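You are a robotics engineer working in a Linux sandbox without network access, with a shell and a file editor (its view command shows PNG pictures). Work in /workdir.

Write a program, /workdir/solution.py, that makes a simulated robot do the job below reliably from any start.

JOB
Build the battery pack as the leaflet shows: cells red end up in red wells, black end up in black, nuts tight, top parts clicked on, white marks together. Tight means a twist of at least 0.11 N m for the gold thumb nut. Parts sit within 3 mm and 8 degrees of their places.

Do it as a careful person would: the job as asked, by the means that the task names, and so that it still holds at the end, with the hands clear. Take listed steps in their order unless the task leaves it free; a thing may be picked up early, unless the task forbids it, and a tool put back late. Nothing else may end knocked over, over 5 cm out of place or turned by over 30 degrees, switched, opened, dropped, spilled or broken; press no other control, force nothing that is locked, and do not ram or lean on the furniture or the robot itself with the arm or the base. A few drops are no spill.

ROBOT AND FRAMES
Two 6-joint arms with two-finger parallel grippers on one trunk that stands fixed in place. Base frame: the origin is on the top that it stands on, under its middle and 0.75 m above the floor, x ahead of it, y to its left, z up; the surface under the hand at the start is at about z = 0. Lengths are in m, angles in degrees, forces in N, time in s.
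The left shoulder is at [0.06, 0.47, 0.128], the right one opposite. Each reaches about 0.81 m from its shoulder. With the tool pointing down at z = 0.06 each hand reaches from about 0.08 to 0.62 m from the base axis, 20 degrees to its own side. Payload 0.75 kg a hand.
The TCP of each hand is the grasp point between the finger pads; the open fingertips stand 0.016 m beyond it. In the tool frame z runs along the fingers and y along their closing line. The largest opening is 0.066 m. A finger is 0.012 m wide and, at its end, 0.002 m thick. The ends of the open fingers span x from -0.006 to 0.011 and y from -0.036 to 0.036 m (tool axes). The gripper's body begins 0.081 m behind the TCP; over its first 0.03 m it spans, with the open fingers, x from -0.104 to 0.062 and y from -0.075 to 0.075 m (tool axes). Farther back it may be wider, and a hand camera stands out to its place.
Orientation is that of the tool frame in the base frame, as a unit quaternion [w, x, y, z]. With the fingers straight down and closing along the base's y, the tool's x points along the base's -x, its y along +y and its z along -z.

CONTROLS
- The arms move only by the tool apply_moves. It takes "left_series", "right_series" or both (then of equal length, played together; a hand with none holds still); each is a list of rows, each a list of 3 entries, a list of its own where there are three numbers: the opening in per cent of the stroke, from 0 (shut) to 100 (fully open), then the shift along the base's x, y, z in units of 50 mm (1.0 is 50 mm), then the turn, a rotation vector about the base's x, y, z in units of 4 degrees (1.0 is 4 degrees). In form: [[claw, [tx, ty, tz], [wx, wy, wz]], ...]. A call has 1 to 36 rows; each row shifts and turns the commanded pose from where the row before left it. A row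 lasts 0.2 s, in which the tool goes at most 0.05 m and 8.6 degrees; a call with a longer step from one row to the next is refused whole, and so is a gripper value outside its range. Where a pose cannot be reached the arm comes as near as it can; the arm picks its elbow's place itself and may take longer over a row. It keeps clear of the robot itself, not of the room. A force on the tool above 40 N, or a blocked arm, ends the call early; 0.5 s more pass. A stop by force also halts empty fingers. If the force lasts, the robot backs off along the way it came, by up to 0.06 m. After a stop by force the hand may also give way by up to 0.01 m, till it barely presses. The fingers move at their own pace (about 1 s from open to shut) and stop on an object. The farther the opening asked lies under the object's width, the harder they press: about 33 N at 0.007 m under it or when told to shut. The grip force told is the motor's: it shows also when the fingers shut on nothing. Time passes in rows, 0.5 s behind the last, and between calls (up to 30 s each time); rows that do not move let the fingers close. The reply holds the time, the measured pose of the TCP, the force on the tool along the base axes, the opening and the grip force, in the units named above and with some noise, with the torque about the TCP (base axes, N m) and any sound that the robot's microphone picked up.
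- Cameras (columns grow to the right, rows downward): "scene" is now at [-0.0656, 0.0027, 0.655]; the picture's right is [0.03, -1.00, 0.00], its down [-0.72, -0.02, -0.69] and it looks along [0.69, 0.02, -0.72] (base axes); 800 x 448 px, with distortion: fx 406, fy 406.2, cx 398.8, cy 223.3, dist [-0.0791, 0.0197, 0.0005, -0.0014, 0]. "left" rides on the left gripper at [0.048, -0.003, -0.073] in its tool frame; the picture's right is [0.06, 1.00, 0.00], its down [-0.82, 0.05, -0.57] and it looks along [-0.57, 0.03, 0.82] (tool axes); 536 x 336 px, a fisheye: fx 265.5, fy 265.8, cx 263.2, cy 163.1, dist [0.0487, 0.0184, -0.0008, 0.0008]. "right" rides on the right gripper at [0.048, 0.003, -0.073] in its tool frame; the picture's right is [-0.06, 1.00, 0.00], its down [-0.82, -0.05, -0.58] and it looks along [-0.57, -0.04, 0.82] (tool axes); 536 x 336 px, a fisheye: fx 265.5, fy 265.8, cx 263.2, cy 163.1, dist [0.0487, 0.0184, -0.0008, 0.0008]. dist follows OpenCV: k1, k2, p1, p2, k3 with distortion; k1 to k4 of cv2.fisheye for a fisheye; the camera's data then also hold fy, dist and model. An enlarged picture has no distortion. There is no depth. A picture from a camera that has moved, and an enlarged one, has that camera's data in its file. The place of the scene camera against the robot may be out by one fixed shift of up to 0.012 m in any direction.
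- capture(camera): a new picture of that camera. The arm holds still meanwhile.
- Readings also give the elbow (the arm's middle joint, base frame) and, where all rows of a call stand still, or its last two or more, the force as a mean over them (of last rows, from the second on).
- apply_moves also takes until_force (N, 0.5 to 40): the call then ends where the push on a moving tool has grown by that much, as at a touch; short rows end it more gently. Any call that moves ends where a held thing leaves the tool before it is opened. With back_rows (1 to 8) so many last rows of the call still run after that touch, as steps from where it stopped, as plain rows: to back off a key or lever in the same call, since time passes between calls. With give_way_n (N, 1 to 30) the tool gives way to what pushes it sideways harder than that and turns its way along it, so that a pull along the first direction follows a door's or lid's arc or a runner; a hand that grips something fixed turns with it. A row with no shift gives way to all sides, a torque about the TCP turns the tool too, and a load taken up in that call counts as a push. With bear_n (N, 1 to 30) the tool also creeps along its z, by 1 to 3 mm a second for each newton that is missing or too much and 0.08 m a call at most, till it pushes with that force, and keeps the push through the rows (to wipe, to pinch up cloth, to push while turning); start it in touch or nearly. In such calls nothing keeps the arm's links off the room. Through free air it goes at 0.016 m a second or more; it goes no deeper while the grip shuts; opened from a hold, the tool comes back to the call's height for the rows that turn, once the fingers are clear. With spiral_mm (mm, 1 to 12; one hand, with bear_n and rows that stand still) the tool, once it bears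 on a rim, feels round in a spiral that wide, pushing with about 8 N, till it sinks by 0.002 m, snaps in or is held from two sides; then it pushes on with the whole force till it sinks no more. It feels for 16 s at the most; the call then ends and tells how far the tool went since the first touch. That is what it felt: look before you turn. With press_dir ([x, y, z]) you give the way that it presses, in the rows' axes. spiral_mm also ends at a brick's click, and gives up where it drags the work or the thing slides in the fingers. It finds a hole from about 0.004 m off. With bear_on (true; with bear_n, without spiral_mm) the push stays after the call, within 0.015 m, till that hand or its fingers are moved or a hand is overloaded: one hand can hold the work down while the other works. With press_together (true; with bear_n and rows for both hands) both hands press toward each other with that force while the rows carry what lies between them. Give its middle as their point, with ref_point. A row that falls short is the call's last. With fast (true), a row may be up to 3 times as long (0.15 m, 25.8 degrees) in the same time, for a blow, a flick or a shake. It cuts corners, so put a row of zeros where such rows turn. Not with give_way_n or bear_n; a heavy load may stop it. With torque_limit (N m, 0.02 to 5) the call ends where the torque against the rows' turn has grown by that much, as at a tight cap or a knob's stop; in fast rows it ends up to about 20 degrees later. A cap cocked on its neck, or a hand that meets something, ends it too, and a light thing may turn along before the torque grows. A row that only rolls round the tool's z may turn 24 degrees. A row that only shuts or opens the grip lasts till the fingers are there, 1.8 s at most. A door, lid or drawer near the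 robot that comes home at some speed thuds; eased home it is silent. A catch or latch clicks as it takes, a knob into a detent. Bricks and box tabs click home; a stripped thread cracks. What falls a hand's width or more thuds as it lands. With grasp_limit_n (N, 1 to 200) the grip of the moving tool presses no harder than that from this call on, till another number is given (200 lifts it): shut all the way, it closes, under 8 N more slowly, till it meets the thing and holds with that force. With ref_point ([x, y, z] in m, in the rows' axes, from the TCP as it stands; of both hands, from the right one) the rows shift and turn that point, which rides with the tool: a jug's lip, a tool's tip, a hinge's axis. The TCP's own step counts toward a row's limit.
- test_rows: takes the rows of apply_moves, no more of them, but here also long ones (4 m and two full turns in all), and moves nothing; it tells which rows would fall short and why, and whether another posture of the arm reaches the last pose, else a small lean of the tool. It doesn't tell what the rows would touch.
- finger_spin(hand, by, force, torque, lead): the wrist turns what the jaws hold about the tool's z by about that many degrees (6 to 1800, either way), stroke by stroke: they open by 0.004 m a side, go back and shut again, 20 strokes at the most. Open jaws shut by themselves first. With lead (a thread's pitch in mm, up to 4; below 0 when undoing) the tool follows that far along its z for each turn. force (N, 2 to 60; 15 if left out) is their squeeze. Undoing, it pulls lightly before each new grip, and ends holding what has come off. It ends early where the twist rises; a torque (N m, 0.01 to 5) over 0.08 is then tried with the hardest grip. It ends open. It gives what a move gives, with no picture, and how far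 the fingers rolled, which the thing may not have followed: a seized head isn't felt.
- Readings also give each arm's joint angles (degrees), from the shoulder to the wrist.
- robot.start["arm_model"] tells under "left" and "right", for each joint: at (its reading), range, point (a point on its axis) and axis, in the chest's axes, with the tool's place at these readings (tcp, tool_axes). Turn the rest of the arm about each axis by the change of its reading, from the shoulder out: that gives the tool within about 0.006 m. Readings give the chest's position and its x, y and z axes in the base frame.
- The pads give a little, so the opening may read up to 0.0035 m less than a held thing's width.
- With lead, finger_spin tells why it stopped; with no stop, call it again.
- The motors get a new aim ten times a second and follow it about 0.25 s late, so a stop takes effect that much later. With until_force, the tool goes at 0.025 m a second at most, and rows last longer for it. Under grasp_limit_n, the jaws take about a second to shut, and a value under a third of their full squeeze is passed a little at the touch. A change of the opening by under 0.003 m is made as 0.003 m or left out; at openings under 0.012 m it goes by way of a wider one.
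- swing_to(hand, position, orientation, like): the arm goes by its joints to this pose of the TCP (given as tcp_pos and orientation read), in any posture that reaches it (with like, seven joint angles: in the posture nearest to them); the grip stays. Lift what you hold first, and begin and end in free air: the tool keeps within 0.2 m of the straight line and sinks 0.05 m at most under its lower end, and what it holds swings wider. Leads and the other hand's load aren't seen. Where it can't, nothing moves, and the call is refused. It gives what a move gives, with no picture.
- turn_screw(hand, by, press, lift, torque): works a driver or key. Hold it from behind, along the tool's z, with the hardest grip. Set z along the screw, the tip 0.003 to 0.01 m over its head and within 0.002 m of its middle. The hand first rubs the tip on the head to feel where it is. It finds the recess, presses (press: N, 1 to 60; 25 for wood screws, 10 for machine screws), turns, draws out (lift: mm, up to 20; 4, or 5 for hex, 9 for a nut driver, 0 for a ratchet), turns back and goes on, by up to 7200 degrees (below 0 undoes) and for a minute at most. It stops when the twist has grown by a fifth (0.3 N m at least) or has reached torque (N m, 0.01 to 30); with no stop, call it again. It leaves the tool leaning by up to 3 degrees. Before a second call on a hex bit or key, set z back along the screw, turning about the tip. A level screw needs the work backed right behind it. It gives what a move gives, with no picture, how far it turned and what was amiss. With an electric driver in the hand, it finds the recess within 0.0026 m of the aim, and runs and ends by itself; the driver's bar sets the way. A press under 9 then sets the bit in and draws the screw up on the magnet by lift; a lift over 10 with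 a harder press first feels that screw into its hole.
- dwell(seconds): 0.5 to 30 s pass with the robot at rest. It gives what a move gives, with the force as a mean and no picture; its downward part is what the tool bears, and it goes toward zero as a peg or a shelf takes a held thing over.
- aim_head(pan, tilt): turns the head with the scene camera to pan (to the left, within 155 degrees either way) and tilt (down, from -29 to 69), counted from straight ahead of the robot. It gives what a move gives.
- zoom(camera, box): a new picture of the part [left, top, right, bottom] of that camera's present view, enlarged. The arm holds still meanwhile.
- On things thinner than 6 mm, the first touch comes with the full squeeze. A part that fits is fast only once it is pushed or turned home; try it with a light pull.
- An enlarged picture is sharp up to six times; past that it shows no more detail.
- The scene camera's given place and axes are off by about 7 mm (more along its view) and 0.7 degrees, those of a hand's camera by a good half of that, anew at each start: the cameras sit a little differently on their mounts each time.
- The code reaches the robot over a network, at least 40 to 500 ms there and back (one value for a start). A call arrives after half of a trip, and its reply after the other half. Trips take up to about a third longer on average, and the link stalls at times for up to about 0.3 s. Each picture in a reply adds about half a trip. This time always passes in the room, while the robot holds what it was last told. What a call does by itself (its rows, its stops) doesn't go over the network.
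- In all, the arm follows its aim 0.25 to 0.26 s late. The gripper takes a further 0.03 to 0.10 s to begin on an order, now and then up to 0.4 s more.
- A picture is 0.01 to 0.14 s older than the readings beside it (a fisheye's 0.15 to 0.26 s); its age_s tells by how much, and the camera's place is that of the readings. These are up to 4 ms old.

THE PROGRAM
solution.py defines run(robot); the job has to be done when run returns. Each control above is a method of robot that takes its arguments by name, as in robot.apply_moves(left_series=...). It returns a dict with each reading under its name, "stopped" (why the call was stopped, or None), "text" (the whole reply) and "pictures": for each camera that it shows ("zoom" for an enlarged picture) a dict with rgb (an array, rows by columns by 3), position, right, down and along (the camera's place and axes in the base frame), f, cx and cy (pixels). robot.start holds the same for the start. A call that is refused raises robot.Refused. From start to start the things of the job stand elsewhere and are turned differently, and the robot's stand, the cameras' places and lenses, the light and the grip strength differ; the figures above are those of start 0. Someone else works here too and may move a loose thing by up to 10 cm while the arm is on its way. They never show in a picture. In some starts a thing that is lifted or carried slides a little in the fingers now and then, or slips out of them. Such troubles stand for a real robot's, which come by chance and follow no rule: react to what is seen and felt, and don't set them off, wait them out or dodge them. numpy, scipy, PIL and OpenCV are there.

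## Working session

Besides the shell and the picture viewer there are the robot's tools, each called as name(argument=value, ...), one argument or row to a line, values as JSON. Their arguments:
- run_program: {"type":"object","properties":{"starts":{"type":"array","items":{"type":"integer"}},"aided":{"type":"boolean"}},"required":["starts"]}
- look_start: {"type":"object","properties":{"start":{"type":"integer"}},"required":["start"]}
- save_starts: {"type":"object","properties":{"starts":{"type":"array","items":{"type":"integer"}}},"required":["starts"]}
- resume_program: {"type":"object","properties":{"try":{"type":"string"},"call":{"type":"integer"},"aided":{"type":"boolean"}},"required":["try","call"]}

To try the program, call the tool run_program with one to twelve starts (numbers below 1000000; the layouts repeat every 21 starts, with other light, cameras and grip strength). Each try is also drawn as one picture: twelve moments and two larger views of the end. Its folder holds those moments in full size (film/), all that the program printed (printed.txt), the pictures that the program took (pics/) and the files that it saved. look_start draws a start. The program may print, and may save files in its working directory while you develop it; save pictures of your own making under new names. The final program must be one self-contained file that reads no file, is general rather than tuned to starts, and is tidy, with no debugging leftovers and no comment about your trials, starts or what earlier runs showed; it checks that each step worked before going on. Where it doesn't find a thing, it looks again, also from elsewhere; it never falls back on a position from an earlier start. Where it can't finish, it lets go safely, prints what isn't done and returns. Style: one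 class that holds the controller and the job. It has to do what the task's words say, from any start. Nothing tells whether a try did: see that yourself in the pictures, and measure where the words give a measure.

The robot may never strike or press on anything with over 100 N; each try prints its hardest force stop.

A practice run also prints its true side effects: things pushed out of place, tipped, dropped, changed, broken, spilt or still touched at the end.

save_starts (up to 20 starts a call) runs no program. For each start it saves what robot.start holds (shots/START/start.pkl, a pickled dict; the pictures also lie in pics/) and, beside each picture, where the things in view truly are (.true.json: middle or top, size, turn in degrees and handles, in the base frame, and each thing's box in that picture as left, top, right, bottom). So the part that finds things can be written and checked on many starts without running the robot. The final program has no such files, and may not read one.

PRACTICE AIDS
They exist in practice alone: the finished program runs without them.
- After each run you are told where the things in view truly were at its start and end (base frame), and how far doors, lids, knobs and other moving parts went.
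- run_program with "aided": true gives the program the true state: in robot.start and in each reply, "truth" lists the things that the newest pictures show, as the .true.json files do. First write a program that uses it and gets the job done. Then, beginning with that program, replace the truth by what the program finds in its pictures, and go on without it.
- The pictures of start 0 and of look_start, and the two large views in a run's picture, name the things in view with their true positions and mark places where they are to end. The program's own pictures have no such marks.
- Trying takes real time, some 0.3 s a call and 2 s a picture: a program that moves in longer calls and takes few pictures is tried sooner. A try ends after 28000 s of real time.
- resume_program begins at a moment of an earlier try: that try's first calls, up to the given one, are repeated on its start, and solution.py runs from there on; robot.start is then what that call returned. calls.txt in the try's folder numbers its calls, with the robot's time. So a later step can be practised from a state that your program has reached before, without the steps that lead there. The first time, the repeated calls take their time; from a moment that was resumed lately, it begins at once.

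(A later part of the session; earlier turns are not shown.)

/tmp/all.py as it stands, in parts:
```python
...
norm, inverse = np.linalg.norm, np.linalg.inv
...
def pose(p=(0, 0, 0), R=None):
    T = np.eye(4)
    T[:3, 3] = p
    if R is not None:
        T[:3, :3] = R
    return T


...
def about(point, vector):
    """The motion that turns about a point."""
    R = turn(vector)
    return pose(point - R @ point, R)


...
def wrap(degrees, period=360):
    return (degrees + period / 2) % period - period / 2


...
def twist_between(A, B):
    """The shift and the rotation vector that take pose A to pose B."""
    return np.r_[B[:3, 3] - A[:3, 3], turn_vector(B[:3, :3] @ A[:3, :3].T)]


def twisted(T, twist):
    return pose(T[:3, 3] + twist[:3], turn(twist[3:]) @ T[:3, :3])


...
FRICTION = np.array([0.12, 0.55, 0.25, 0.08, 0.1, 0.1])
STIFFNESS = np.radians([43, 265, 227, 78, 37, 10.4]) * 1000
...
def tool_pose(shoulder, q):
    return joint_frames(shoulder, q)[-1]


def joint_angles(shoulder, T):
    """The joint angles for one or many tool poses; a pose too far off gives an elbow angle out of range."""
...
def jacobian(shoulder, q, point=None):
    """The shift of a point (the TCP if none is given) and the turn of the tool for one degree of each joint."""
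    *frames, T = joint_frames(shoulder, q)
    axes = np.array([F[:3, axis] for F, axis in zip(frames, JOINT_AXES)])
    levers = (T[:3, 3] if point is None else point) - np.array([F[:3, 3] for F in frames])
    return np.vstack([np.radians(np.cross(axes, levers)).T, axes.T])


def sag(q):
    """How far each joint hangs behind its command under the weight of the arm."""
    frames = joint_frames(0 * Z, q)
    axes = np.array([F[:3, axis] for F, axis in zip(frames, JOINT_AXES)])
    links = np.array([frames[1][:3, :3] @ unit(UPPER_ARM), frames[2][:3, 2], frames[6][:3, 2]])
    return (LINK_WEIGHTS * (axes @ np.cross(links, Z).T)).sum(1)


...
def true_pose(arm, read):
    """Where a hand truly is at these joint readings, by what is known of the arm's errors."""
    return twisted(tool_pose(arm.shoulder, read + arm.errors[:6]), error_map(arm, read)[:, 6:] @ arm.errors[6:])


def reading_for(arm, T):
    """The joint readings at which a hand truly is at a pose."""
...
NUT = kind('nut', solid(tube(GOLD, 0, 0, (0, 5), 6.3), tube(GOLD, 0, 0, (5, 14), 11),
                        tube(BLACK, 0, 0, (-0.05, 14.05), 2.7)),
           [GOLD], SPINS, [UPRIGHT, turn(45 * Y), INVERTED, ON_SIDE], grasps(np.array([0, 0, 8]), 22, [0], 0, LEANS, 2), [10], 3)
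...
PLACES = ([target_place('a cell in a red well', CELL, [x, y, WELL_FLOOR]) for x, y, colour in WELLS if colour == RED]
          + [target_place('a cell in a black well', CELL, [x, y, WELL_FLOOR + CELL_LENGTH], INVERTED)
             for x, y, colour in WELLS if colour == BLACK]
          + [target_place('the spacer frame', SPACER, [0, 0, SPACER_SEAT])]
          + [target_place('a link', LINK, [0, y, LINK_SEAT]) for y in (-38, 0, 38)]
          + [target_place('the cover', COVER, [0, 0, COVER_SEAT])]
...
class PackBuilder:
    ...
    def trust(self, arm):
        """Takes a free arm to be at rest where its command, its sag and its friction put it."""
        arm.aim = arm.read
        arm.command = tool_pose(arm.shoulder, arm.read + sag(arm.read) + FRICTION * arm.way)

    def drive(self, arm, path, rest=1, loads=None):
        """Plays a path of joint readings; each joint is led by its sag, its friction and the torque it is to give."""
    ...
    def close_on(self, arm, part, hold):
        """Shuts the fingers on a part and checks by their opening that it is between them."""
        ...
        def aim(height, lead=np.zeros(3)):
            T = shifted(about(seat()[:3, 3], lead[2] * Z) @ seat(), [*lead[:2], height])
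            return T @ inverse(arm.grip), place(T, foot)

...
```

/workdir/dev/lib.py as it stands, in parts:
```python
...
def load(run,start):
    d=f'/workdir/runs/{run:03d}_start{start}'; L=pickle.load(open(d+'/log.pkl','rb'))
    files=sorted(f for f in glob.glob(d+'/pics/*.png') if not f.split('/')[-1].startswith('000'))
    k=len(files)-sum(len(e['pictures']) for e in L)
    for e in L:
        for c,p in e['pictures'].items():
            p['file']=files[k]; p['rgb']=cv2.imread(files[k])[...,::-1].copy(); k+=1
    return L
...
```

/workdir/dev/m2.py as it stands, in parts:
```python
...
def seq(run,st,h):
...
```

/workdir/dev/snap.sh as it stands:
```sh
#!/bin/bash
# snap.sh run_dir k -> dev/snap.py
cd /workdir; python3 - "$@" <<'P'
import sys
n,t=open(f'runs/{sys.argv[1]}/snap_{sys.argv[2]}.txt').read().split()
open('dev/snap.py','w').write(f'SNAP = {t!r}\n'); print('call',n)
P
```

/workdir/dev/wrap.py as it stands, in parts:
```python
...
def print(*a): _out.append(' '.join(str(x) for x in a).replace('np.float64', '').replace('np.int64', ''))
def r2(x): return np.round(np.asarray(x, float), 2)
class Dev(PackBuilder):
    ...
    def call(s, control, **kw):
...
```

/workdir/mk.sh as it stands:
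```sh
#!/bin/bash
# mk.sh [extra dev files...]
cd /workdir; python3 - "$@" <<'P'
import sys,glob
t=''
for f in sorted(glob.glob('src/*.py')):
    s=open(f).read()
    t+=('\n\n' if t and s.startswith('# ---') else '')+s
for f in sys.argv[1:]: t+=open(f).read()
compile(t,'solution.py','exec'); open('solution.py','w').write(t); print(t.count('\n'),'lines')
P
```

```bash
cd /workdir; grep -v " look " runs/019_start9/dev.txt | cut -c1-260
```

```text
657 swing -90 lag [-0.3   0.14 -0.37 -0.06 -1.08  0.  ] q6 0.35 M [-0.14 -0.25  0.08] Mtool -0.012 F [-17.5, 12.7, 3.4] grip 32.9 20.4
   height [0.56 0.01 6.13] holder [-4.31 -0.31  0.89] [{'centre': [0.639, -0.41, 0.007], 'yaw': 20.0, 'tilt': 0, 'foot_top_z': [0.0, 0.014]}, {'centre': [0.485, 0.108, 0.115], 'yaw': 134.0, 'tilt': 0, 'foot_top_z': [0.108, 0.122]}]
665 swing -90 lag [-0.56 -0.37 -1.2   0.1  -0.15  0.3 ] q6 -0.26 M [-0.03 -0.27  0.15] Mtool -0.087 F [-20.2, 14.5, 0.8] grip 7.4 21.0
   height [ 0.56 -0.06  5.84] holder [-4.09 -0.42  0.77] [{'centre': [0.639, -0.41, 0.007], 'yaw': 20.0, 'tilt': 0, 'foot_top_z': [0.0, 0.014]}, {'centre': [0.485, 0.108, 0.115], 'yaw': -15.0, 'tilt': 0, 'foot_top_z': [0.108, 0.122]}]
673 swing -90 lag [-1.09  0.22 -1.79  0.16 -0.62  0.45] q6 -0.19 M [-0.14 -0.36  0.09] Mtool 0.001 F [-17.2, 12.1, -0.5] grip 8.3 21.0
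   height [ 0.38 -0.05  5.62] holder [-4.05 -0.25  0.89] [{'centre': [0.639, -0.41, 0.007], 'yaw': 20.0, 'tilt': 0, 'foot_top_z': [0.0, 0.014]}, {'centre': [0.485, 0.108, 0.115], 'yaw': -164.0, 'tilt': 0, 'foot_top_z': [0.108, 0.122]}]
681 swing -90 lag [ 0.    0.07 -3.43  0.19 -0.05  0.25] q6 -0.12 M [-0.09 -0.32  0.12] Mtool -0.041 F [-19.2, 14.6, 0.1] grip 5.5 21.1
   height [0.87 0.15 4.78] holder [-3.84 -0.42  0.76] [{'centre': [0.639, -0.41, 0.007], 'yaw': 20.0, 'tilt': 0, 'foot_top_z': [0.0, 0.014]}, {'centre': [0.485, 0.108, 0.114], 'yaw': 45.0, 'tilt': 0, 'foot_top_z': [0.107, 0.121]}]
690 swing -90 lag [-2.86 -0.34 -3.12  0.45 -0.19 -0.31] q6 0.25 M [-0.05 -0.35  0.09] Mtool -0.013 F [-20.3, 14.6, -1.0] grip 6.1 21.0
   height [0.8  0.21 4.4 ] holder [-4.63  0.19  1.3 ] [{'centre': [0.639, -0.41, 0.007], 'yaw': 20.0, 'tilt': 0, 'foot_top_z': [0.0, 0.014]}, {'centre': [0.484, 0.108, 0.114], 'yaw': -105.0, 'tilt': 0, 'foot_top_z': [0.107, 0.121]}]
699 swing -90 lag [-1.08  0.09 -0.42 -0.63 -1.29 -0.  ] q6 0.68 M [-0.05 -0.27  0.09] Mtool -0.024 F [-15.1, 10.8, -0.4] grip 8.7 21.0
   height [0.69 0.03 4.35] holder [-4.57  0.17  1.34] [{'centre': [0.639, -0.41, 0.007], 'yaw': 20.0, 'tilt': 0, 'foot_top_z': [0.0, 0.014]}, {'centre': [0.484, 0.108, 0.114], 'yaw': 105.0, 'tilt': 0, 'foot_top_z': [0.107, 0.121]}]
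708 swing -90 lag [-0.35 -0.12 -0.49 -0.1  -0.73  0.15] q6 0.11 M [-0.15 -0.26  0.1 ] Mtool -0.027 F [-11.7, 8.4, 0.7] grip 8.2 20.9
   height [0.84 0.14 3.79] holder [-4.31 -0.    1.13] [{'centre': [0.639, -0.41, 0.007], 'yaw': 20.0, 'tilt': 0, 'foot_top_z': [0.0, 0.014]}, {'centre': [0.484, 0.108, 0.113], 'yaw': -45.0, 'tilt': 0, 'foot_top_z': [0.106, 0.12]}]
716 swing -90 lag [-0.14 -0.06 -0.46 -0.13 -0.86  0.28] q6 0.05 M [-0.36 -0.2   0.06] Mtool 0.022 F [-15.9, 11.3, 0.5] grip 8.3 21.0
   height [0.69 0.09 3.62] holder [-3.8  -0.36  0.81] [{'centre': [0.639, -0.41, 0.007], 'yaw': 20.0, 'tilt': 0, 'foot_top_z': [0.0, 0.014]}, {'centre': [0.485, 0.108, 0.113], 'yaw': 166.0, 'tilt': 0, 'foot_top_z': [0.106, 0.12]}]
725 swing -90 lag [-0.67 -0.24 -0.84  0.03 -0.25  0.25] q6 -0.16 M [-0.11 -0.22  0.06] Mtool -0.0 F [-19.1, 14.3, -0.9] grip 8.1 21.0
   height [0.57 0.07 3.38] holder [-3.69 -0.4   0.81] [{'centre': [0.639, -0.41, 0.007], 'yaw': 20.0, 'tilt': 0, 'foot_top_z': [0.0, 0.014]}, {'centre': [0.485, 0.108, 0.113], 'yaw': 17.0, 'tilt': 0, 'foot_top_z': [0.106, 0.12]}]
732 swing -90 lag [-0.64 -0.59 -0.7   0.   -0.25 -0.01] q6 0.04 M [-0.12 -0.28  0.08] Mtool -0.006 F [-19.1, 14.3, 0.3] grip 8.4 21.0
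   height [0.61 0.06 3.11] holder [-3.68 -0.51  0.78] [{'centre': [0.639, -0.41, 0.007], 'yaw': 20.0, 'tilt': 0, 'foot_top_z': [0.0, 0.014]}, {'centre': [0.485, 0.108, 0.112], 'yaw': -134.0, 'tilt': 0, 'foot_top_z': [0.105, 0.119]}]
740 swing -90 lag [-0.97 -0.17 -1.14 -0.29 -0.94 -0.07] q6 0.5 M [-0.12 -0.24  0.08] Mtool -0.015 F [-17.2, 12.0, 0.0] grip 7.3 21.0
   height [0.86 0.23 2.43] holder [-3.54 -0.61  0.74] [{'centre': [0.639, -0.41, 0.007], 'yaw': 20.0, 'tilt': 0, 'foot_top_z': [0.0, 0.014]}, {'centre': [0.486, 0.107, 0.112], 'yaw': 75.0, 'tilt': 0, 'foot_top_z': [0.105, 0.119]}]
749 swing -90 lag [-0.11  0.46 -0.56 -0.23 -0.86  0.54] q6 -0.06 M [-0.1  -0.28  0.11] Mtool -0.037 F [-17.9, 14.1, -0.2] grip 8.9 21.0
   height [0.8  0.09 2.21] holder [-3.43 -0.66  0.68] [{'centre': [0.639, -0.41, 0.007], 'yaw': 20.0, 'tilt': 0, 'foot_top_z': [0.0, 0.014]}, {'centre': [0.486, 0.107, 0.112], 'yaw': -74.0, 'tilt': 0, 'foot_top_z': [0.105, 0.119]}]
758 swing -90 lag [-1.13  0.41 -2.36  0.28  0.03 -0.1 ] q6 0.12 M [-0.12 -0.32  0.09] Mtool -0.008 F [-20.6, 13.6, -2.4] grip 8.4 21.0
   height [0.53 0.01 2.18] holder [-3.48 -0.44  0.69] [{'centre': [0.639, -0.41, 0.007], 'yaw': 20.0, 'tilt': 0, 'foot_top_z': [0.0, 0.014]}, {'centre': [0.486, 0.108, 0.111], 'yaw': 135.0, 'tilt': 0, 'foot_top_z': [0.104, 0.118]}]
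767 swing -90 lag [-0.72  0.39 -2.24  0.38 -0.19 -0.21] q6 0.22 M [0.3  0.16 0.01] Mtool -0.077 F [1.5, -1.4, 3.1] grip 8.8 20.9
   height [ 0.34 -0.01  1.9 ] holder [-3.29 -0.44  0.66] [{'centre': [0.639, -0.41, 0.007], 'yaw': 20.0, 'tilt': 0, 'foot_top_z': [0.0, 0.014]}, {'centre': [0.486, 0.108, 0.111], 'yaw': -15.0, 'tilt': 0, 'foot_top_z': [0.104, 0.118]}]
776 swing -90 lag [-0.46 -1.32 -1.68 -0.19 -0.11 -0.37] q6 0.4 M [-0.05  0.06  0.03] Mtool -0.035 F [-2.8, 2.7, 1.4] grip 6.8 21.2
   height [0.32 0.02 1.74] holder [-2.81 -0.97  0.34] [{'centre': [0.639, -0.41, 0.007], 'yaw': 20.0, 'tilt': 0, 'foot_top_z': [0.0, 0.014]}, {'centre': [0.487, 0.107, 0.111], 'yaw': -141.0, 'tilt': 0, 'foot_top_z': [0.104, 0.118]}]
785 swing -90 lag [ 2.21  5.33 -3.98  0.33 -0.77  0.96] q6 0.03 M [-0.02 -0.35  0.11] Mtool -0.035 F [-18.4, 14.9, -0.7] grip 5.7 21.0
   height [ 3.02  5.24 -1.63] holder [-2.95 -0.86  0.41] [{'centre': [0.639, -0.41, 0.007], 'yaw': 20.0, 'tilt': 0, 'foot_top_z': [0.0, 0.014]}, {'centre': [0.487, 0.107, 0.111], 'yaw': -141.0, 'tilt': 0, 'foot_top_z': [0.104, 0.118]}]
794 STOPPED stopped in row 14 (left hand): the held thing left the tool; the commanded pose is now the measured one
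Traceback (most recent call last):
  File "solution.py", line 1681, in run
    try: b.build()
         ~~~~~~~^^
  File "solution.py", line 1743, in build
    swing(T, centre, ccw, cw, 1.5)
    ~~~~~^^^^^^^^^^^^^^^^^^^^^^^^^
  File "solution.py", line 1721, in swing
    s.drive(arm, path, 3 if force else 1, np.array(loads))
    ~~~~~~~^^^^^^^^^^^^^^^^^^^^^^^^^^^^^^^^^^^^^^^^^^^^^^^
  File "solution.py", line 1011, in drive
    raise RuntimeError(f"the {arm.name} arm stopped: {reply['stopped'] or 'out of reach'}")
RuntimeError: the left arm stopped: stopped in row 14 (left hand): the held thing left the tool; the commanded pose is now the measured one

calls 794 cpu 10
```

```bash
cd /workdir && dev/snap.sh 019_start9 n13; cat > dev/e13.py <<'E'
def build(s):
    target = PLACES[11]; arm = s.arms[0]; part = [p for p in s.parts if p.kind is NUT and p.T[2, 3] > 80][0]
    def truth():
        t = s.log[-1].get('truth') or []
        return [(x['name'][:9], x['centre'], x['yaw']) for x in t if 'nut' in x['name'] and x['centre'][2] > .05 or 'holder' in x['name'] or 'cover' in x['name']]
    def swing(T, centre, a, b, force, step=7.5, **kw):
        n = int(abs(b - a) / step) + 1
        path = [reading_for(arm, about(centre, x * Z) @ T) for x in np.linspace(a, b, n + 1)[1:]]
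        loads = [np.degrees(jacobian(arm.base, q + arm.errors[:6], centre)[:3]).T @ (-force * Z) for q in path]
        s.drive(arm, path, 4, np.array(loads))
        e = s.log[-1]; M = np.array(e['left_moment'])
        print(s.n, 'swing', round(b), 'lag', r2(twist_between(true_pose(arm, arm.aim), arm.T)), 'q6', round(arm.read[5] - arm.aim[5], 2), 'M', M, 'Mtool', round(M @ arm.T[:3, 2], 3), 'F', e['left_wrist_force'], round(arm.opening, 1))
    centre = part.T[:3, 3] + 7 * Z
    s.call('apply_moves', left_series=[[arm.claw, [0, 0, 0], [0, 0, 0]]], grasp_limit_n=200)
    s.close_on(arm, part, Record(T=inverse(part.T) @ arm.T, width=22)); s.trust(arm)
    T = arm.T
    swing(T, centre, 0, -40, 3); swing(T, centre, -40, -80, 6)
    for k, x in enumerate(range(-80, -160, -4)):
        swing(T, centre, x, x - 4, 8)
        if k % 3 == 2:
            s.call('zoom', camera='scene', box=[300, 150, 500, 260]); print('    ', truth())
    print(s.log[-2]['text'])
Dev.build = build
E
./mk.sh dev/wrap.py dev/snap.py dev/e13.py
```

```text
call 774
1731 lines
```

resume_program(
  try="019_start9",
  call=774,
  aided=true,
)

```text
start 9: the program ran to its end; ended at 1070 s after 30 calls; force stops 0; side effects: bp nut1 is still touched; picture: runs/020_start9/film.png
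truly, at the start (base frame, m): pack cell middle [0.575, -0.14, 0.038], turned 90.0 degrees; pack cell middle [0.575, -0.195, 0.038], turned 90.0 degrees; pack cell middle [0.564, -0.327, 0.038], turned 12.0 degrees; pack cell middle [0.387, 0.059, 0.038], turned -54.0 degrees; pack cell middle [0.515, -0.195, 0.038], turned 90.0 degrees; pack cell middle [0.521, -0.29, 0.038], turned -177.0 degrees; cell spacer frame middle [0.415, -0.22, 0.022], turned 90.0 degrees; cell link middle [0.433, 0.195, 0.016], turned -119.0 degrees; cell link middle [0.416, 0.261, 0.016], turned -71.0 degrees; cell link middle [0.512, 0.426, 0.016], turned 82.0 degrees; pack cover middle [0.432, 0.43, 0.019], turned -94.0 degrees; gold thumb nut middle [0.639, -0.41, 0.007], turned 20.0 degrees; balance module middle [0.561, 0.199, 0.011], turned -84.0 degrees; green plug-in fuse middle [0.585, 0.43, 0.011], turned 32.0 degrees; yellow dust cap middle [0.592, 0.342, 0.013], turned 6.0 degrees; battery pack leaflet middle [0.224, 0.09, 0.133], turned 90.0 degrees
truly, at the end (base frame, m): pack cell middle [0.471, -0.009, 0.05], turned 59.0 degrees; pack cell middle [0.471, 0.067, 0.05], turned 105.0 degrees; pack cell middle [0.471, 0.029, 0.05], turned -168.0 degrees; cell spacer frame middle [0.487, 0.029, 0.066], turned 90.0 degrees; cell link middle [0.487, -0.009, 0.087], turned -90.0 degrees; cell link middle [0.487, 0.029, 0.087], turned -88.0 degrees; cell link middle [0.487, 0.067, 0.087], turned 91.0 degrees; pack cover middle [0.487, 0.03, 0.106], turned 91.0 degrees; gold thumb nut middle [0.639, -0.41, 0.007], turned 20.0 degrees; gold thumb nut middle [0.487, 0.107, 0.111], turned -162.0 degrees; balance module middle [0.561, 0.199, 0.011], turned -84.0 degrees; green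 plug-in fuse middle [0.585, 0.429, 0.011], turned 32.0 degrees; yellow dust cap middle [0.592, 0.342, 0.013], turned 6.0 degrees; cell holder middle [0.487, 0.029, 0.058], turned 90.0 degrees; battery kit tray middle [0.49, 0.03, 0.01], turned 90.0 degrees; battery pack leaflet middle [0.224, 0.09, 0.133], turned 90.0 degrees
```

```bash
cd /workdir; grep -v " look " runs/020_start9/dev.txt | cut -c1-260
```

```text
777 swing -40 lag [ 0.09  0.44 -0.17  0.31 -0.1   0.07] q6 -0.14 M [0.4  0.13 0.03] Mtool 0.061 F [11.0, -11.9, 7.3] 20.4
778 swing -80 lag [ 0.43  0.33 -0.49  0.22  0.07 -0.13] q6 0.13 M [-0.15 -0.37  0.01] Mtool 0.039 F [-8.2, 6.8, 4.7] 20.4
779 swing -84 lag [ 0.47  0.23 -0.57  0.22 -0.05  0.12] q6 -0.18 M [-0.18 -0.42  0.04] Mtool 0.02 F [-9.0, 5.6, 6.1] 20.4
780 swing -88 lag [ 0.47  0.29 -0.68  0.07 -0.3   0.01] q6 -0.02 M [-0.16 -0.41  0.02] Mtool 0.047 F [-7.4, 6.9, 5.5] 20.4
781 swing -92 lag [ 0.75  0.51 -0.42  0.13 -0.14 -0.07] q6 0.09 M [-0.19 -0.39  0.03] Mtool 0.036 F [-8.1, 6.7, 6.1] 20.4
     [('pack cove', [0.488, 0.03, 0.106], 91.0), ('gold thum', [0.487, 0.107, 0.111], -108.0), ('cell hold', [0.487, 0.029, 0.058], 90.0)]
783 swing -96 lag [ 0.81  0.53 -0.5   0.29 -0.05 -0.1 ] q6 0.07 M [-0.21 -0.16  0.03] Mtool -0.012 F [-7.1, 5.5, 8.6] 20.4
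784 swing -100 lag [ 0.69  0.5  -0.47  0.1  -0.4   0.22] q6 -0.22 M [-0.17 -0.23  0.08] Mtool -0.038 F [-7.4, 5.8, 7.6] 20.4
785 swing -104 lag [ 0.75  0.51 -0.55  0.21 -0.18  0.12] q6 -0.14 M [-0.18 -0.36  0.04] Mtool 0.034 F [-9.4, 7.7, 5.0] 20.4
     [('pack cove', [0.488, 0.03, 0.106], 91.0), ('gold thum', [0.487, 0.107, 0.111], -120.0), ('cell hold', [0.487, 0.029, 0.058], 90.0)]
787 swing -108 lag [ 0.79  0.25 -0.97  0.28 -0.35  0.26] q6 -0.34 M [-0.28 -0.29  0.08] Mtool -0.023 F [-10.6, 9.0, 5.3] 20.4
788 swing -112 lag [ 0.85  0.27 -1.03  0.14 -0.1   0.1 ] q6 -0.08 M [ 0.19 -0.01  0.05] Mtool -0.041 F [0.6, -1.0, 10.0] 20.4
789 swing -116 lag [ 0.88  0.21 -1.06  0.16 -0.06  0.63] q6 -0.64 M [-0.18 -0.31  0.13] Mtool -0.053 F [-10.2, 8.2, 6.5] 20.4
     [('pack cove', [0.487, 0.03, 0.106], 91.0), ('gold thum', [0.487, 0.107, 0.111], -131.0), ('cell hold', [0.487, 0.029, 0.058], 90.0)]
791 swing -120 lag [ 0.89  0.15 -1.13  0.27 -0.18  0.6 ] q6 -0.66 M [-0.16 -0.22  0.17] Mtool -0.112 F [-11.5, 8.1, 6.0] 20.4
792 swing -124 lag [ 0.95  0.2  -1.11 -0.05 -0.08  0.47] q6 -0.35 M [-0.09 -0.28  0.17] Mtool -0.094 F [-8.3, 5.9, 7.3] 20.4
793 swing -128 lag [ 0.94  0.05 -1.09  0.05  0.03  0.88] q6 -0.82 M [-0.22 -0.3   0.22] Mtool -0.132 F [-11.6, 8.4, 6.1] 20.4
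     [('pack cove', [0.487, 0.03, 0.106], 91.0), ('gold thum', [0.487, 0.107, 0.111], -142.0), ('cell hold', [0.487, 0.029, 0.058], 90.0)]
795 swing -132 lag [ 0.94  0.1  -1.09  0.12 -0.03  1.3 ] q6 -1.24 M [-0.12 -0.25  0.23] Mtool -0.158 F [-11.9, 6.9, 5.1] 20.4
796 swing -136 lag [ 0.94  0.07 -1.18  0.09 -0.05  1.37] q6 -1.27 M [-0.09 -0.26  0.27] Mtool -0.195 F [-12.2, 7.9, 4.9] 20.4
797 swing -140 lag [ 1.03 -0.06 -1.29  0.19  0.16  1.38] q6 -1.36 M [-0.05 -0.26  0.32] Mtool -0.248 F [-11.3, 7.8, 6.5] 20.4
     [('pack cove', [0.487, 0.03, 0.106], 91.0), ('gold thum', [0.487, 0.107, 0.111], -152.0), ('cell hold', [0.487, 0.029, 0.058], 90.0)]
799 swing -144 lag [ 1.02 -0.07 -1.5   0.05  0.09  1.49] q6 -1.35 M [-0.26 -0.18  0.34] Mtool -0.263 F [-16.1, 10.6, 4.7] 20.5
800 swing -148 lag [ 1.12 -0.07 -1.51 -0.07  0.08  1.91] q6 -1.65 M [-0.06 -0.18  0.35] Mtool -0.293 F [-15.2, 10.7, 4.5] 20.5
801 swing -152 lag [ 1.1   0.04 -1.87 -0.02  0.16  2.09] q6 -1.81 M [-0.12 -0.25  0.37] Mtool -0.291 F [-14.6, 10.8, 4.2] 20.5
     [('pack cove', [0.487, 0.03, 0.106], 91.0), ('gold thum', [0.487, 0.107, 0.111], -161.0), ('cell hold', [0.487, 0.029, 0.058], 90.0)]
803 swing -156 lag [ 1.17 -0.01 -2.18  0.2   0.28  1.65] q6 -1.55 M [-0.32 -0.15  0.3 ] Mtool -0.214 F [-14.9, 11.5, 3.8] 20.7
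804 swing -160 lag [ 1.25  0.04 -2.47  0.12  0.04  1.61] q6 -1.34 M [-0.2  -0.21  0.31] Mtool -0.23 F [-13.7, 10.7, 4.0] 20.8
t: 1068.0
left_tcp_pos: [0.4878, 0.1074, 0.1231]
left_orientation: [0.031, 0.889, 0.447, -0.09]
left_wrist_force: [-14.9, 11.5, 3.8]
left_mean force: [-15.24, 11.5, 4.17]
left_moment: [-0.32, -0.15, 0.3]
left_opening: 0.0207
left_gripper_force: 33.1
left_joint angles: [36.5, 49.7, 0.0, 32.0, 10.9, 99.4, -88.5]
left_elbow: [0.275, 0.311, 0.276]
right_tcp_pos: [0.3448, -0.6211, 0.2692]
right_orientation: [-0.018, 0.267, 0.963, -0.026]
right_wrist_force: [0.2, 0.4, 0.3]
right_mean force: [0.03, 0.03, 0.15]
right_moment: [0.0, -0.03, -0.01]
right_opening: 0.066
right_gripper_force: 0.1
right_joint angles: [-25.9, -5.7, 0.0, 88.8, -3.3, 98.4, 4.6]
right_elbow: [0.087, -0.4829, 0.432]
left joints allow a turn about the tool's z of: [80.0, -260.0]
chest position: [-0.0001, -0.0001, 0.1282]
chest axes: [[1.0, 0.0, 0.0001], [0.0, 1.0, 0.0], [-0.0001, 0.0, 1.0]]
head pan, tilt: [0.0, 52.0]
calls 804 cpu 1
```

```bash
cd /workdir && cat > dev/e13.py <<'E'
def build(s):
    target = PLACES[11]; arm = s.arms[0]; part = [p for p in s.parts if p.kind is NUT and p.T[2, 3] > 80][0]
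    def truth():
        s.call('zoom', camera='scene', box=[300, 150, 500, 260]); t = s.log[-1].get('truth') or []
        print([(x['name'][:9], x['centre'], x['yaw']) for x in t if 'nut' in x['name'] and x['centre'][2] > .05 or 'holder' in x['name']])
    call = s.call; extra = {}
    s.call = lambda c, **kw: call(c, **kw, **(extra if c == 'apply_moves' else {}))
    def show():
        e = s.log[-1]; M = np.array(e['left_moment'])
        print(s.n, 'at', round(twist_between(T, arm.T)[5], 1), 'lag', r2(twist_between(true_pose(arm, arm.aim), arm.T)), 'M', M, 'Mtool', round(M @ arm.T[:3, 2], 3), 'F', e['left_wrist_force'], round(arm.opening, 1))
    def swing(T, centre, a, b, force, step=7.5, **kw):
        n = int(abs(b - a) / step) + 1
        path = [reading_for(arm, about(centre, x * Z) @ T) for x in np.linspace(a, b, n + 1)[1:]]
        loads = [np.degrees(jacobian(arm.base, q + arm.errors[:6], centre)[:3]).T @ (-force * Z) for q in path]
        extra.update(kw)
        try: s.drive(arm, path, 2, np.array(loads))
        except RuntimeError: print(s.log[-1]['text'][:300])
        extra.clear(); show(); truth()
    centre = part.T[:3, 3] + 7 * Z
    s.call('apply_moves', left_series=[[arm.claw, [0, 0, 0], [0, 0, 0]]], grasp_limit_n=200)
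    s.close_on(arm, part, Record(T=inverse(part.T) @ arm.T, width=22)); s.trust(arm)
    T = arm.T
    swing(T, centre, 0, -155, 4, torque_limit=0.1)
    s.call('dwell', seconds=0.5); show()
    for k in range(3):
        a = twist_between(T, arm.T)[5]
        if a < -150: break
        swing(T, centre, a, -158, 4, torque_limit=0.1)
Dev.build = build
E
./mk.sh dev/wrap.py dev/snap.py dev/e13.py
```

```text
1737 lines
```

resume_program(
  try="019_start9",
  call=774,
  aided=true,
)

```text
start 9: the program ran to its end; ended at 1043 s after 11 calls; force stops 0; side effects: bp nut1 is still touched; picture: runs/021_start9/film.png
truly, at the start (base frame, m): pack cell middle [0.575, -0.14, 0.038], turned 90.0 degrees; pack cell middle [0.575, -0.195, 0.038], turned 90.0 degrees; pack cell middle [0.564, -0.327, 0.038], turned 12.0 degrees; pack cell middle [0.387, 0.059, 0.038], turned -54.0 degrees; pack cell middle [0.515, -0.195, 0.038], turned 90.0 degrees; pack cell middle [0.521, -0.29, 0.038], turned -177.0 degrees; cell spacer frame middle [0.415, -0.22, 0.022], turned 90.0 degrees; cell link middle [0.433, 0.195, 0.016], turned -119.0 degrees; cell link middle [0.416, 0.261, 0.016], turned -71.0 degrees; cell link middle [0.512, 0.426, 0.016], turned 82.0 degrees; pack cover middle [0.432, 0.43, 0.019], turned -94.0 degrees; gold thumb nut middle [0.639, -0.41, 0.007], turned 20.0 degrees; balance module middle [0.561, 0.199, 0.011], turned -84.0 degrees; green plug-in fuse middle [0.585, 0.43, 0.011], turned 32.0 degrees; yellow dust cap middle [0.592, 0.342, 0.013], turned 6.0 degrees; battery pack leaflet middle [0.224, 0.09, 0.133], turned 90.0 degrees
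truly, at the end (base frame, m): pack cell middle [0.471, -0.008, 0.05], turned 60.0 degrees; pack cell middle [0.47, 0.068, 0.05], turned 105.0 degrees; pack cell middle [0.47, 0.03, 0.05], turned -168.0 degrees; cell spacer frame middle [0.487, 0.03, 0.066], turned 90.0 degrees; cell link middle [0.487, -0.008, 0.087], turned -89.0 degrees; cell link middle [0.487, 0.03, 0.087], turned -88.0 degrees; cell link middle [0.487, 0.067, 0.087], turned 91.0 degrees; pack cover middle [0.487, 0.03, 0.106], turned 91.0 degrees; gold thumb nut middle [0.639, -0.41, 0.007], turned 20.0 degrees; gold thumb nut middle [0.486, 0.108, 0.111], turned -150.0 degrees; balance module middle [0.561, 0.199, 0.011], turned -84.0 degrees; green plug-in fuse middle [0.585, 0.429, 0.011], turned 32.0 degrees; yellow dust cap middle [0.592, 0.342, 0.013], turned 6.0 degrees; cell holder middle [0.487, 0.03, 0.058], turned 90.0 degrees; battery kit tray middle [0.49, 0.03, 0.01], turned 90.0 degrees; battery pack leaflet middle [0.224, 0.09, 0.133], turned 90.0 degrees
```

```bash
cd /workdir; grep -v " look " runs/021_start9/dev.txt | cut -c1-260
```

```text
777 STOPPED stopped in row 17 (left hand): the torque grew by the amount asked; the commanded pose is now the measured one
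t: 1038.4
left_tcp_pos: [0.4873, 0.1077, 0.1245]
left_orientation: [0.073, 0.729, 0.678, -0.062]
left_wrist_force: [14.7, -11.1, 8.4]
left_moment: [0.25, 0.25, -0.12]
left_opening: 0.0204
left_gripper_force: 33.0
left_joint angles: [37.3, 39.1, 0.0, 51.5, 8.4, 82.4, -57.5]
left_elbow: [0.2471, 0.326
777 at -121.1 lag [0. 0. 0. 0. 0. 0.] M [ 0.25  0.25 -0.12] Mtool 0.053 F [14.7, -11.1, 8.4] 20.4
[('gold thum', [0.487, 0.107, 0.111], -137.0), ('cell hold', [0.487, 0.029, 0.058], 90.0)]
779 at -120.9 lag [ 0.1  -0.1  -0.    0.    0.02  0.16] M [ 0.18  0.2  -0.17] Mtool 0.114 F [13.7, -9.8, 7.0] 20.4
780 STOPPED stopped in row 3 (left hand): the torque grew by the amount asked; the commanded pose is now the measured one
t: 1040.6
left_tcp_pos: [0.4873, 0.1078, 0.1244]
left_orientation: [0.066, 0.76, 0.643, -0.066]
left_wrist_force: [14.9, -10.0, 8.7]
left_moment: [0.1, 0.39, -0.21]
left_opening: 0.0204
left_gripper_force: 33.3
left_joint angles: [37.1, 40.3, 0.0, 49.2, 9.1, 84.7, -62.9]
left_elbow: [0.2511, 0.326, 
780 at -126.5 lag [0. 0. 0. 0. 0. 0.] M [ 0.1   0.39 -0.21] Mtool 0.107 F [14.9, -10.0, 8.7] 20.4
[('gold thum', [0.487, 0.107, 0.111], -142.0), ('cell hold', [0.487, 0.029, 0.058], 90.0)]
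782 STOPPED stopped in row 3 (left hand): the torque grew by the amount asked; the commanded pose is now the measured one
t: 1041.8
left_tcp_pos: [0.487, 0.1084, 0.1243]
left_orientation: [0.06, 0.775, 0.625, -0.072]
left_wrist_force: [14.3, -9.6, 8.1]
left_moment: [0.06, 0.37, -0.23]
left_opening: 0.0204
left_gripper_force: 33.2
left_joint angles: [36.8, 41.2, 0.0, 47.7, 9.7, 86.4, -65.7]
left_elbow: [0.254, 0.325, 0.
782 at -129.4 lag [0. 0. 0. 0. 0. 0.] M [ 0.06  0.37 -0.23] Mtool 0.131 F [14.3, -9.6, 8.1] 20.4
[('gold thum', [0.486, 0.108, 0.111], -145.0), ('cell hold', [0.487, 0.03, 0.058], 90.0)]
784 STOPPED stopped in row 3 (left hand): the torque grew by the amount asked; the commanded pose is now the measured one
t: 1042.9
left_tcp_pos: [0.4869, 0.1085, 0.124]
left_orientation: [0.058, 0.801, 0.592, -0.074]
left_wrist_force: [14.8, -10.2, 7.5]
left_moment: [0.09, 0.35, -0.27]
left_opening: 0.0204
left_gripper_force: 33.0
left_joint angles: [36.7, 42.0, 0.0, 46.3, 10.0, 87.8, -70.4]
left_elbow: [0.256, 0.3237
784 at -134.2 lag [0. 0. 0. 0. 0. 0.] M [ 0.09  0.35 -0.27] Mtool 0.173 F [14.8, -10.2, 7.5] 20.4
[('gold thum', [0.486, 0.108, 0.111], -150.0), ('cell hold', [0.487, 0.03, 0.058], 90.0)]
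calls 785 cpu 1
```

```bash
cd /workdir && cat dev/m2.py; cat > dev/m4.py <<'E'
exec(open('/workdir/dev/lib.py').read())
L=pickle.load(open('runs/014_start9/log.pkl','rb')); st=pickle.load(open('runs/014_start9/start.pkl','rb'))
for name,side in (('left',1),('right',-1)):
    sh=np.array([60,470*side,128]); C=None; rows=[]
    for e in L:
        if e['control']!='apply_moves' or name+'_series' not in e['args']: continue
        if C is None: C=e['pre'][name]['command']; C=None if C is None else C
        if not rows and 'c0' not in dir(): pass
        if not rows:
            R=Rotation.from_quat(np.roll(st[name+'_orientation'],-1)).as_matrix(); q=joint_angles(sh,pose(1000*np.array(st[name+'_tcp_pos']),R)); C=tool_pose(sh,q+sag(q))
        for r in e['args'][name+'_series']: C=twisted(C,np.r_[50*np.array(r[1]),4*np.array(r[2])])
        q=e['post'][name]['read']; qc=joint_angles(sh,C)
        J=jacobian(sh,q); W=np.r_[e[name+'_wrist_force'],1000*np.array(e[name+'_moment'])]
        tau=np.degrees(J[:3]).T@W[:3]+J[3:].T@W[3:]
        rows.append(np.r_[wrap(qc-q)-sag(q),-tau/STIFFNESS,e['stopped'] is not None, wrap(joint_angles(sh,e['pre'][name]['command'])-qc)*0])
    A=np.array(rows); print(name,len(A))
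    for k in range(6):
        p=np.polyfit(A[:,6+k],A[:,k],1); print(k,'lead sd',A[:,k].std().round(3),'slope',p.round(3),'res',(A[:,k]-np.polyval(p,A[:,6+k])).std().round(3),'res1',(A[:,k]-A[:,6+k]).std().round(3),'diff res',(np.diff(A[:,k]-A[:,6+k]).std()/1.41).round(3))
E
python3 dev/m4.py
```

```text
exec(open('/workdir/dev/lib.py').read())
def seq(run,st,h):
    d=f'/workdir/runs/{run:03d}_start{st}/'; L=pickle.load(open(d+'log.pkl','rb')); S=pickle.load(open(d+'start.pkl','rb'))
    sh=np.array([60,470*(1 if h=='left' else -1),128]); C=pose(1000*np.array(S[h+'_tcp_pos']),Rotation.from_quat(np.roll(S[h+'_orientation'],-1)).as_matrix()); out=[]
    for i,e in enumerate(L):
        if h+'_series' in e['args']:
            for r in e['args'][h+'_series']: C=twisted(C,np.r_[np.array(r[1])*50,np.array(r[2])*4])
            q=e['post'][h]['read']; J=jacobian(sh,q); W=np.r_[e[h+'_wrist_force'],e[h+'_moment']]
            Jw=jacobian(sh,q,joint_frames(sh,q)[4][:3,3]); tau=-np.r_[(np.degrees(Jw[:3]).T@W[:3]/1000)[:3],(J[3:].T@W[3:])[3:]]
            out.append(Record(n=i+1,C=C,q=q,tau=tau,J=J,W=W,who=[w for w in e['who'] if w not in('drive','call')][-1],way=e['pre'][h]['way'],e=e))
    return sh,out
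if __name__=='__main__':
    from scipy.optimize import least_squares
    sh,S=seq(11,9,'right')
    S=[s for s in S]
    def res(x):
        K=x[6:12]; g=x[12:16]; R=[]
        for s in S:
            c=joint_angles(sh,twisted(s.C,x[:6])); R.append(wrap(c-s.q)-s.tau/K-sag(s.q)*np.r_[1,g,1])
        return np.array(R)
    x0=np.r_[np.zeros(6),STIFFNESS/1000,np.ones(4)]
    r=least_squares(lambda x:res(x).ravel(),x0,loss='soft_l1',f_scale=.2); x=r.x; print(x[:6],np.degrees(x[6:12]),x[12:]); R=res(x); print(R.std(0))
    for s,e in zip(S,R):
        if 164<=s.n<=196: print(s.n,s.who[:5],'tau',s.tau,'res',e,'cart',s.J@e)
left 245
0 lead sd 0.186 slope [ 0.04 -0.  ] res 0.177 res1 1.422 diff res 1.09
1 lead sd 0.811 slope [1.06 0.31] res 0.633 res1 0.634 diff res 0.439
2 lead sd 0.583 slope [ 0.42 -0.59] res 0.503 res1 0.644 diff res 0.409
3 lead sd 0.509 slope [0.54 0.2 ] res 0.491 res1 0.504 diff res 0.283
4 lead sd 0.422 slope [0.01 0.45] res 0.421 res1 3.084 diff res 2.364
5 lead sd 0.465 slope [-0.03 -0.23] res 0.465 res1 0.576 diff res 0.38
right 136
0 lead sd 0.405 slope [0.12 0.03] res 0.364 res1 1.353 diff res 0.926
1 lead sd 0.742 slope [1.24 0.  ] res 0.543 res1 0.551 diff res 0.407
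2 lead sd 0.509 slope [0.5  0.11] res 0.414 res1 0.508 diff res 0.408
3 lead sd 0.615 slope [-0.67  0.15] res 0.6 res1 0.688 diff res 0.324
4 lead sd 0.385 slope [-0.01 -0.02] res 0.383 res1 2.773 diff res 2.003
5 lead sd 0.655 slope [-0.13  0.03] res 0.654 res1 0.749 diff res 0.398
```

```bash
cd /workdir && cat > dev/m4.py <<'E'
src=open('/workdir/dev/m2.py').read().split("if __name__")[0]; exec(src)
from scipy.optimize import least_squares
for h in ('left','right'):
    sh,S=seq(14,9,h)
    def res(x):
        return np.array([wrap(joint_angles(sh,twisted(s.C,x[:6]))-s.q)-s.tau/x[6:12]-sag(s.q)*np.r_[1,x[12:16],1] for s in S])
    x0=np.r_[np.zeros(6),STIFFNESS/1000,np.ones(4)]
    x=least_squares(lambda x:res(x).ravel(),x0,loss='soft_l1',f_scale=.2).x; R=res(x); print(h,x[:6],np.degrees(x[6:12]),x[12:]); print('res',R.std(0),'diff mad',np.median(np.abs(np.diff(R,axis=0)),0))
    print('lead sd',np.array([s.tau/x[6:12] for s in S]).std(0))
    fr=np.array([FRICTION*s.way for s in S]); lead=np.array([s.tau/x[6:12] for s in S])
    free=np.array([s.who in('travel','glide','nudge') for s in S])
    wayafter=np.array([S[min(i+1,len(S)-1)].way for i in range(len(S))])
    print('diff mad with friction-only model',np.median(np.abs(np.diff(R+lead-FRICTION*wayafter,axis=0)),0), 'rms', np.diff(R+lead-FRICTION*wayafter,axis=0).std(0), 'rms tau', np.diff(R,axis=0).std(0))
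E
python3 dev/m4.py
```

```text
left [ 1.04 -1.82  7.42 -0.24 -0.51  0.67] [     333.06      194.65      280.59       55.26       95.46 -3112155.39] [0.7  1.52 4.29 4.53]
res [0.34 0.41 0.57 1.17 0.65 1.14] diff mad [0.07 0.17 0.19 0.2  0.24 0.22]
lead sd [0.06 0.72 0.27 0.13 0.17 0.  ]
diff mad with friction-only model [0.04 0.12 0.21 0.22 0.24 0.23] rms [0.19 0.86 0.59 0.53 0.55 0.44] rms tau [0.16 0.3  0.42 0.53 0.5  0.44]
right [-0.85  1.9  10.32  0.73 -0.66  0.71] [    122.03     181.99     130.21      58.24      72.42 3502295.71] [ 0.5   1.45  6.01 11.16]
res [0.34 0.5  0.73 0.99 0.77 1.18] diff mad [0.15 0.16 0.34 0.25 0.26 0.26]
lead sd [0.22 0.73 0.47 0.11 0.2  0.  ]
diff mad with friction-only model [0.07 0.2  0.27 0.22 0.23 0.22] rms [0.22 1.01 0.59 0.68 0.47 0.79] rms tau [0.25 0.27 0.55 0.66 0.46 0.77]
```

```bash
cd /workdir && cat > dev/m4.py <<'E'
src=open('/workdir/dev/m2.py').read().split("if __name__")[0]; exec(src)
for run,st in ((14,9),(14,0),(15,1),(15,3)):
  for h in ('left','right'):
    sh,S=seq(run,st,h)
    lead=np.array([s.tau*1000/STIFFNESS for s in S]); way=np.array([s.way for s in S])
    print(run,st,h,len(S))
    for who in ('travel','glide','nudge'):
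        m=np.array([s.who==who for s in S])
        if m.sum()>3:
            x=(lead*way)[m]; print('  ',who,m.sum(),'median',np.median(x,0),'p10',np.percentile(x,10,axis=0),'p90',np.percentile(x,90,axis=0))
E
python3 dev/m4.py
```

```text
14 9 left 245
   travel 27 median [ 0.18  0.39  0.27  0.09  0.42 -0.03] p10 [-0.35  0.19  0.04  0.01 -0.23 -0.37] p90 [0.61 0.55 0.38 0.12 0.5  0.46]
   glide 37 median [ 0.08  0.68  0.42  0.09  0.49 -0.26] p10 [-0.25  0.3   0.23  0.07  0.44 -0.48] p90 [0.87 0.91 0.53 0.13 0.55 0.07]
   nudge 148 median [ 0.11  0.36  0.21  0.09  0.44 -0.16] p10 [-0.4   0.21 -0.11 -0.04 -0.45 -0.52] p90 [0.66 0.75 0.47 0.12 0.52 0.34]
14 9 right 136
   travel 21 median [ 0.33  0.38  0.22  0.08  0.4  -0.05] p10 [-0.08  0.26  0.01  0.   -0.06 -0.44] p90 [0.73 0.54 0.34 0.1  0.48 0.43]
   glide 19 median [ 0.24  0.76  0.37  0.08  0.42 -0.23] p10 [-0.1   0.39  0.2   0.03  0.18 -0.5 ] p90 [0.57 0.9  0.52 0.11 0.48 0.11]
   nudge 77 median [ 0.18  0.37  0.2   0.08  0.39 -0.17] p10 [-0.31  0.22 -0.12 -0.04 -0.2  -0.44] p90 [0.9  0.63 0.36 0.12 0.46 0.24]
14 0 left 10
   travel 9 median [0.13 0.37 0.32 0.07 0.45 0.06] p10 [-0.05  0.22  0.21 -0.09 -0.26 -0.15] p90 [0.45 0.65 0.45 0.09 0.54 0.43]
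14 0 right 19
   travel 8 median [0.23 0.33 0.28 0.03 0.27 0.07] p10 [-0.4   0.21 -0.15 -0.05 -0.2  -0.38] p90 [0.73 0.52 0.42 0.1  0.54 0.3 ]
   nudge 7 median [-0.23  0.26  0.39  0.07  0.57  0.06] p10 [-0.32  0.24  0.15  0.05 -0.18 -0.1 ] p90 [0.38 0.4  0.47 0.09 0.6  0.22]
15 1 left 8
   travel 5 median [0.24 0.39 0.29 0.09 0.42 0.06] p10 [ 0.16  0.37  0.09  0.07  0.2  -0.28] p90 [0.38 0.47 0.4  0.09 0.44 0.37]
15 1 right 8
   travel 5 median [ 0.1   0.48  0.28  0.1   0.56 -0.34] p10 [-0.16  0.42  0.17  0.08  0.45 -0.37] p90 [0.38 0.72 0.35 0.11 0.6  0.04]
15 3 left 8
   travel 5 median [ 0.27  0.47  0.35  0.07  0.38 -0.12] p10 [ 0.04  0.32  0.23 -0.05  0.22 -0.3 ] p90 [0.59 0.69 0.47 0.08 0.42 0.08]
15 3 right 8
   travel 5 median [0.44 0.39 0.16 0.08 0.   0.07] p10 [ 0.07  0.29 -0.22 -0.04 -0.44 -0.31] p90 [0.86 0.63 0.31 0.1  0.51 0.21]
```

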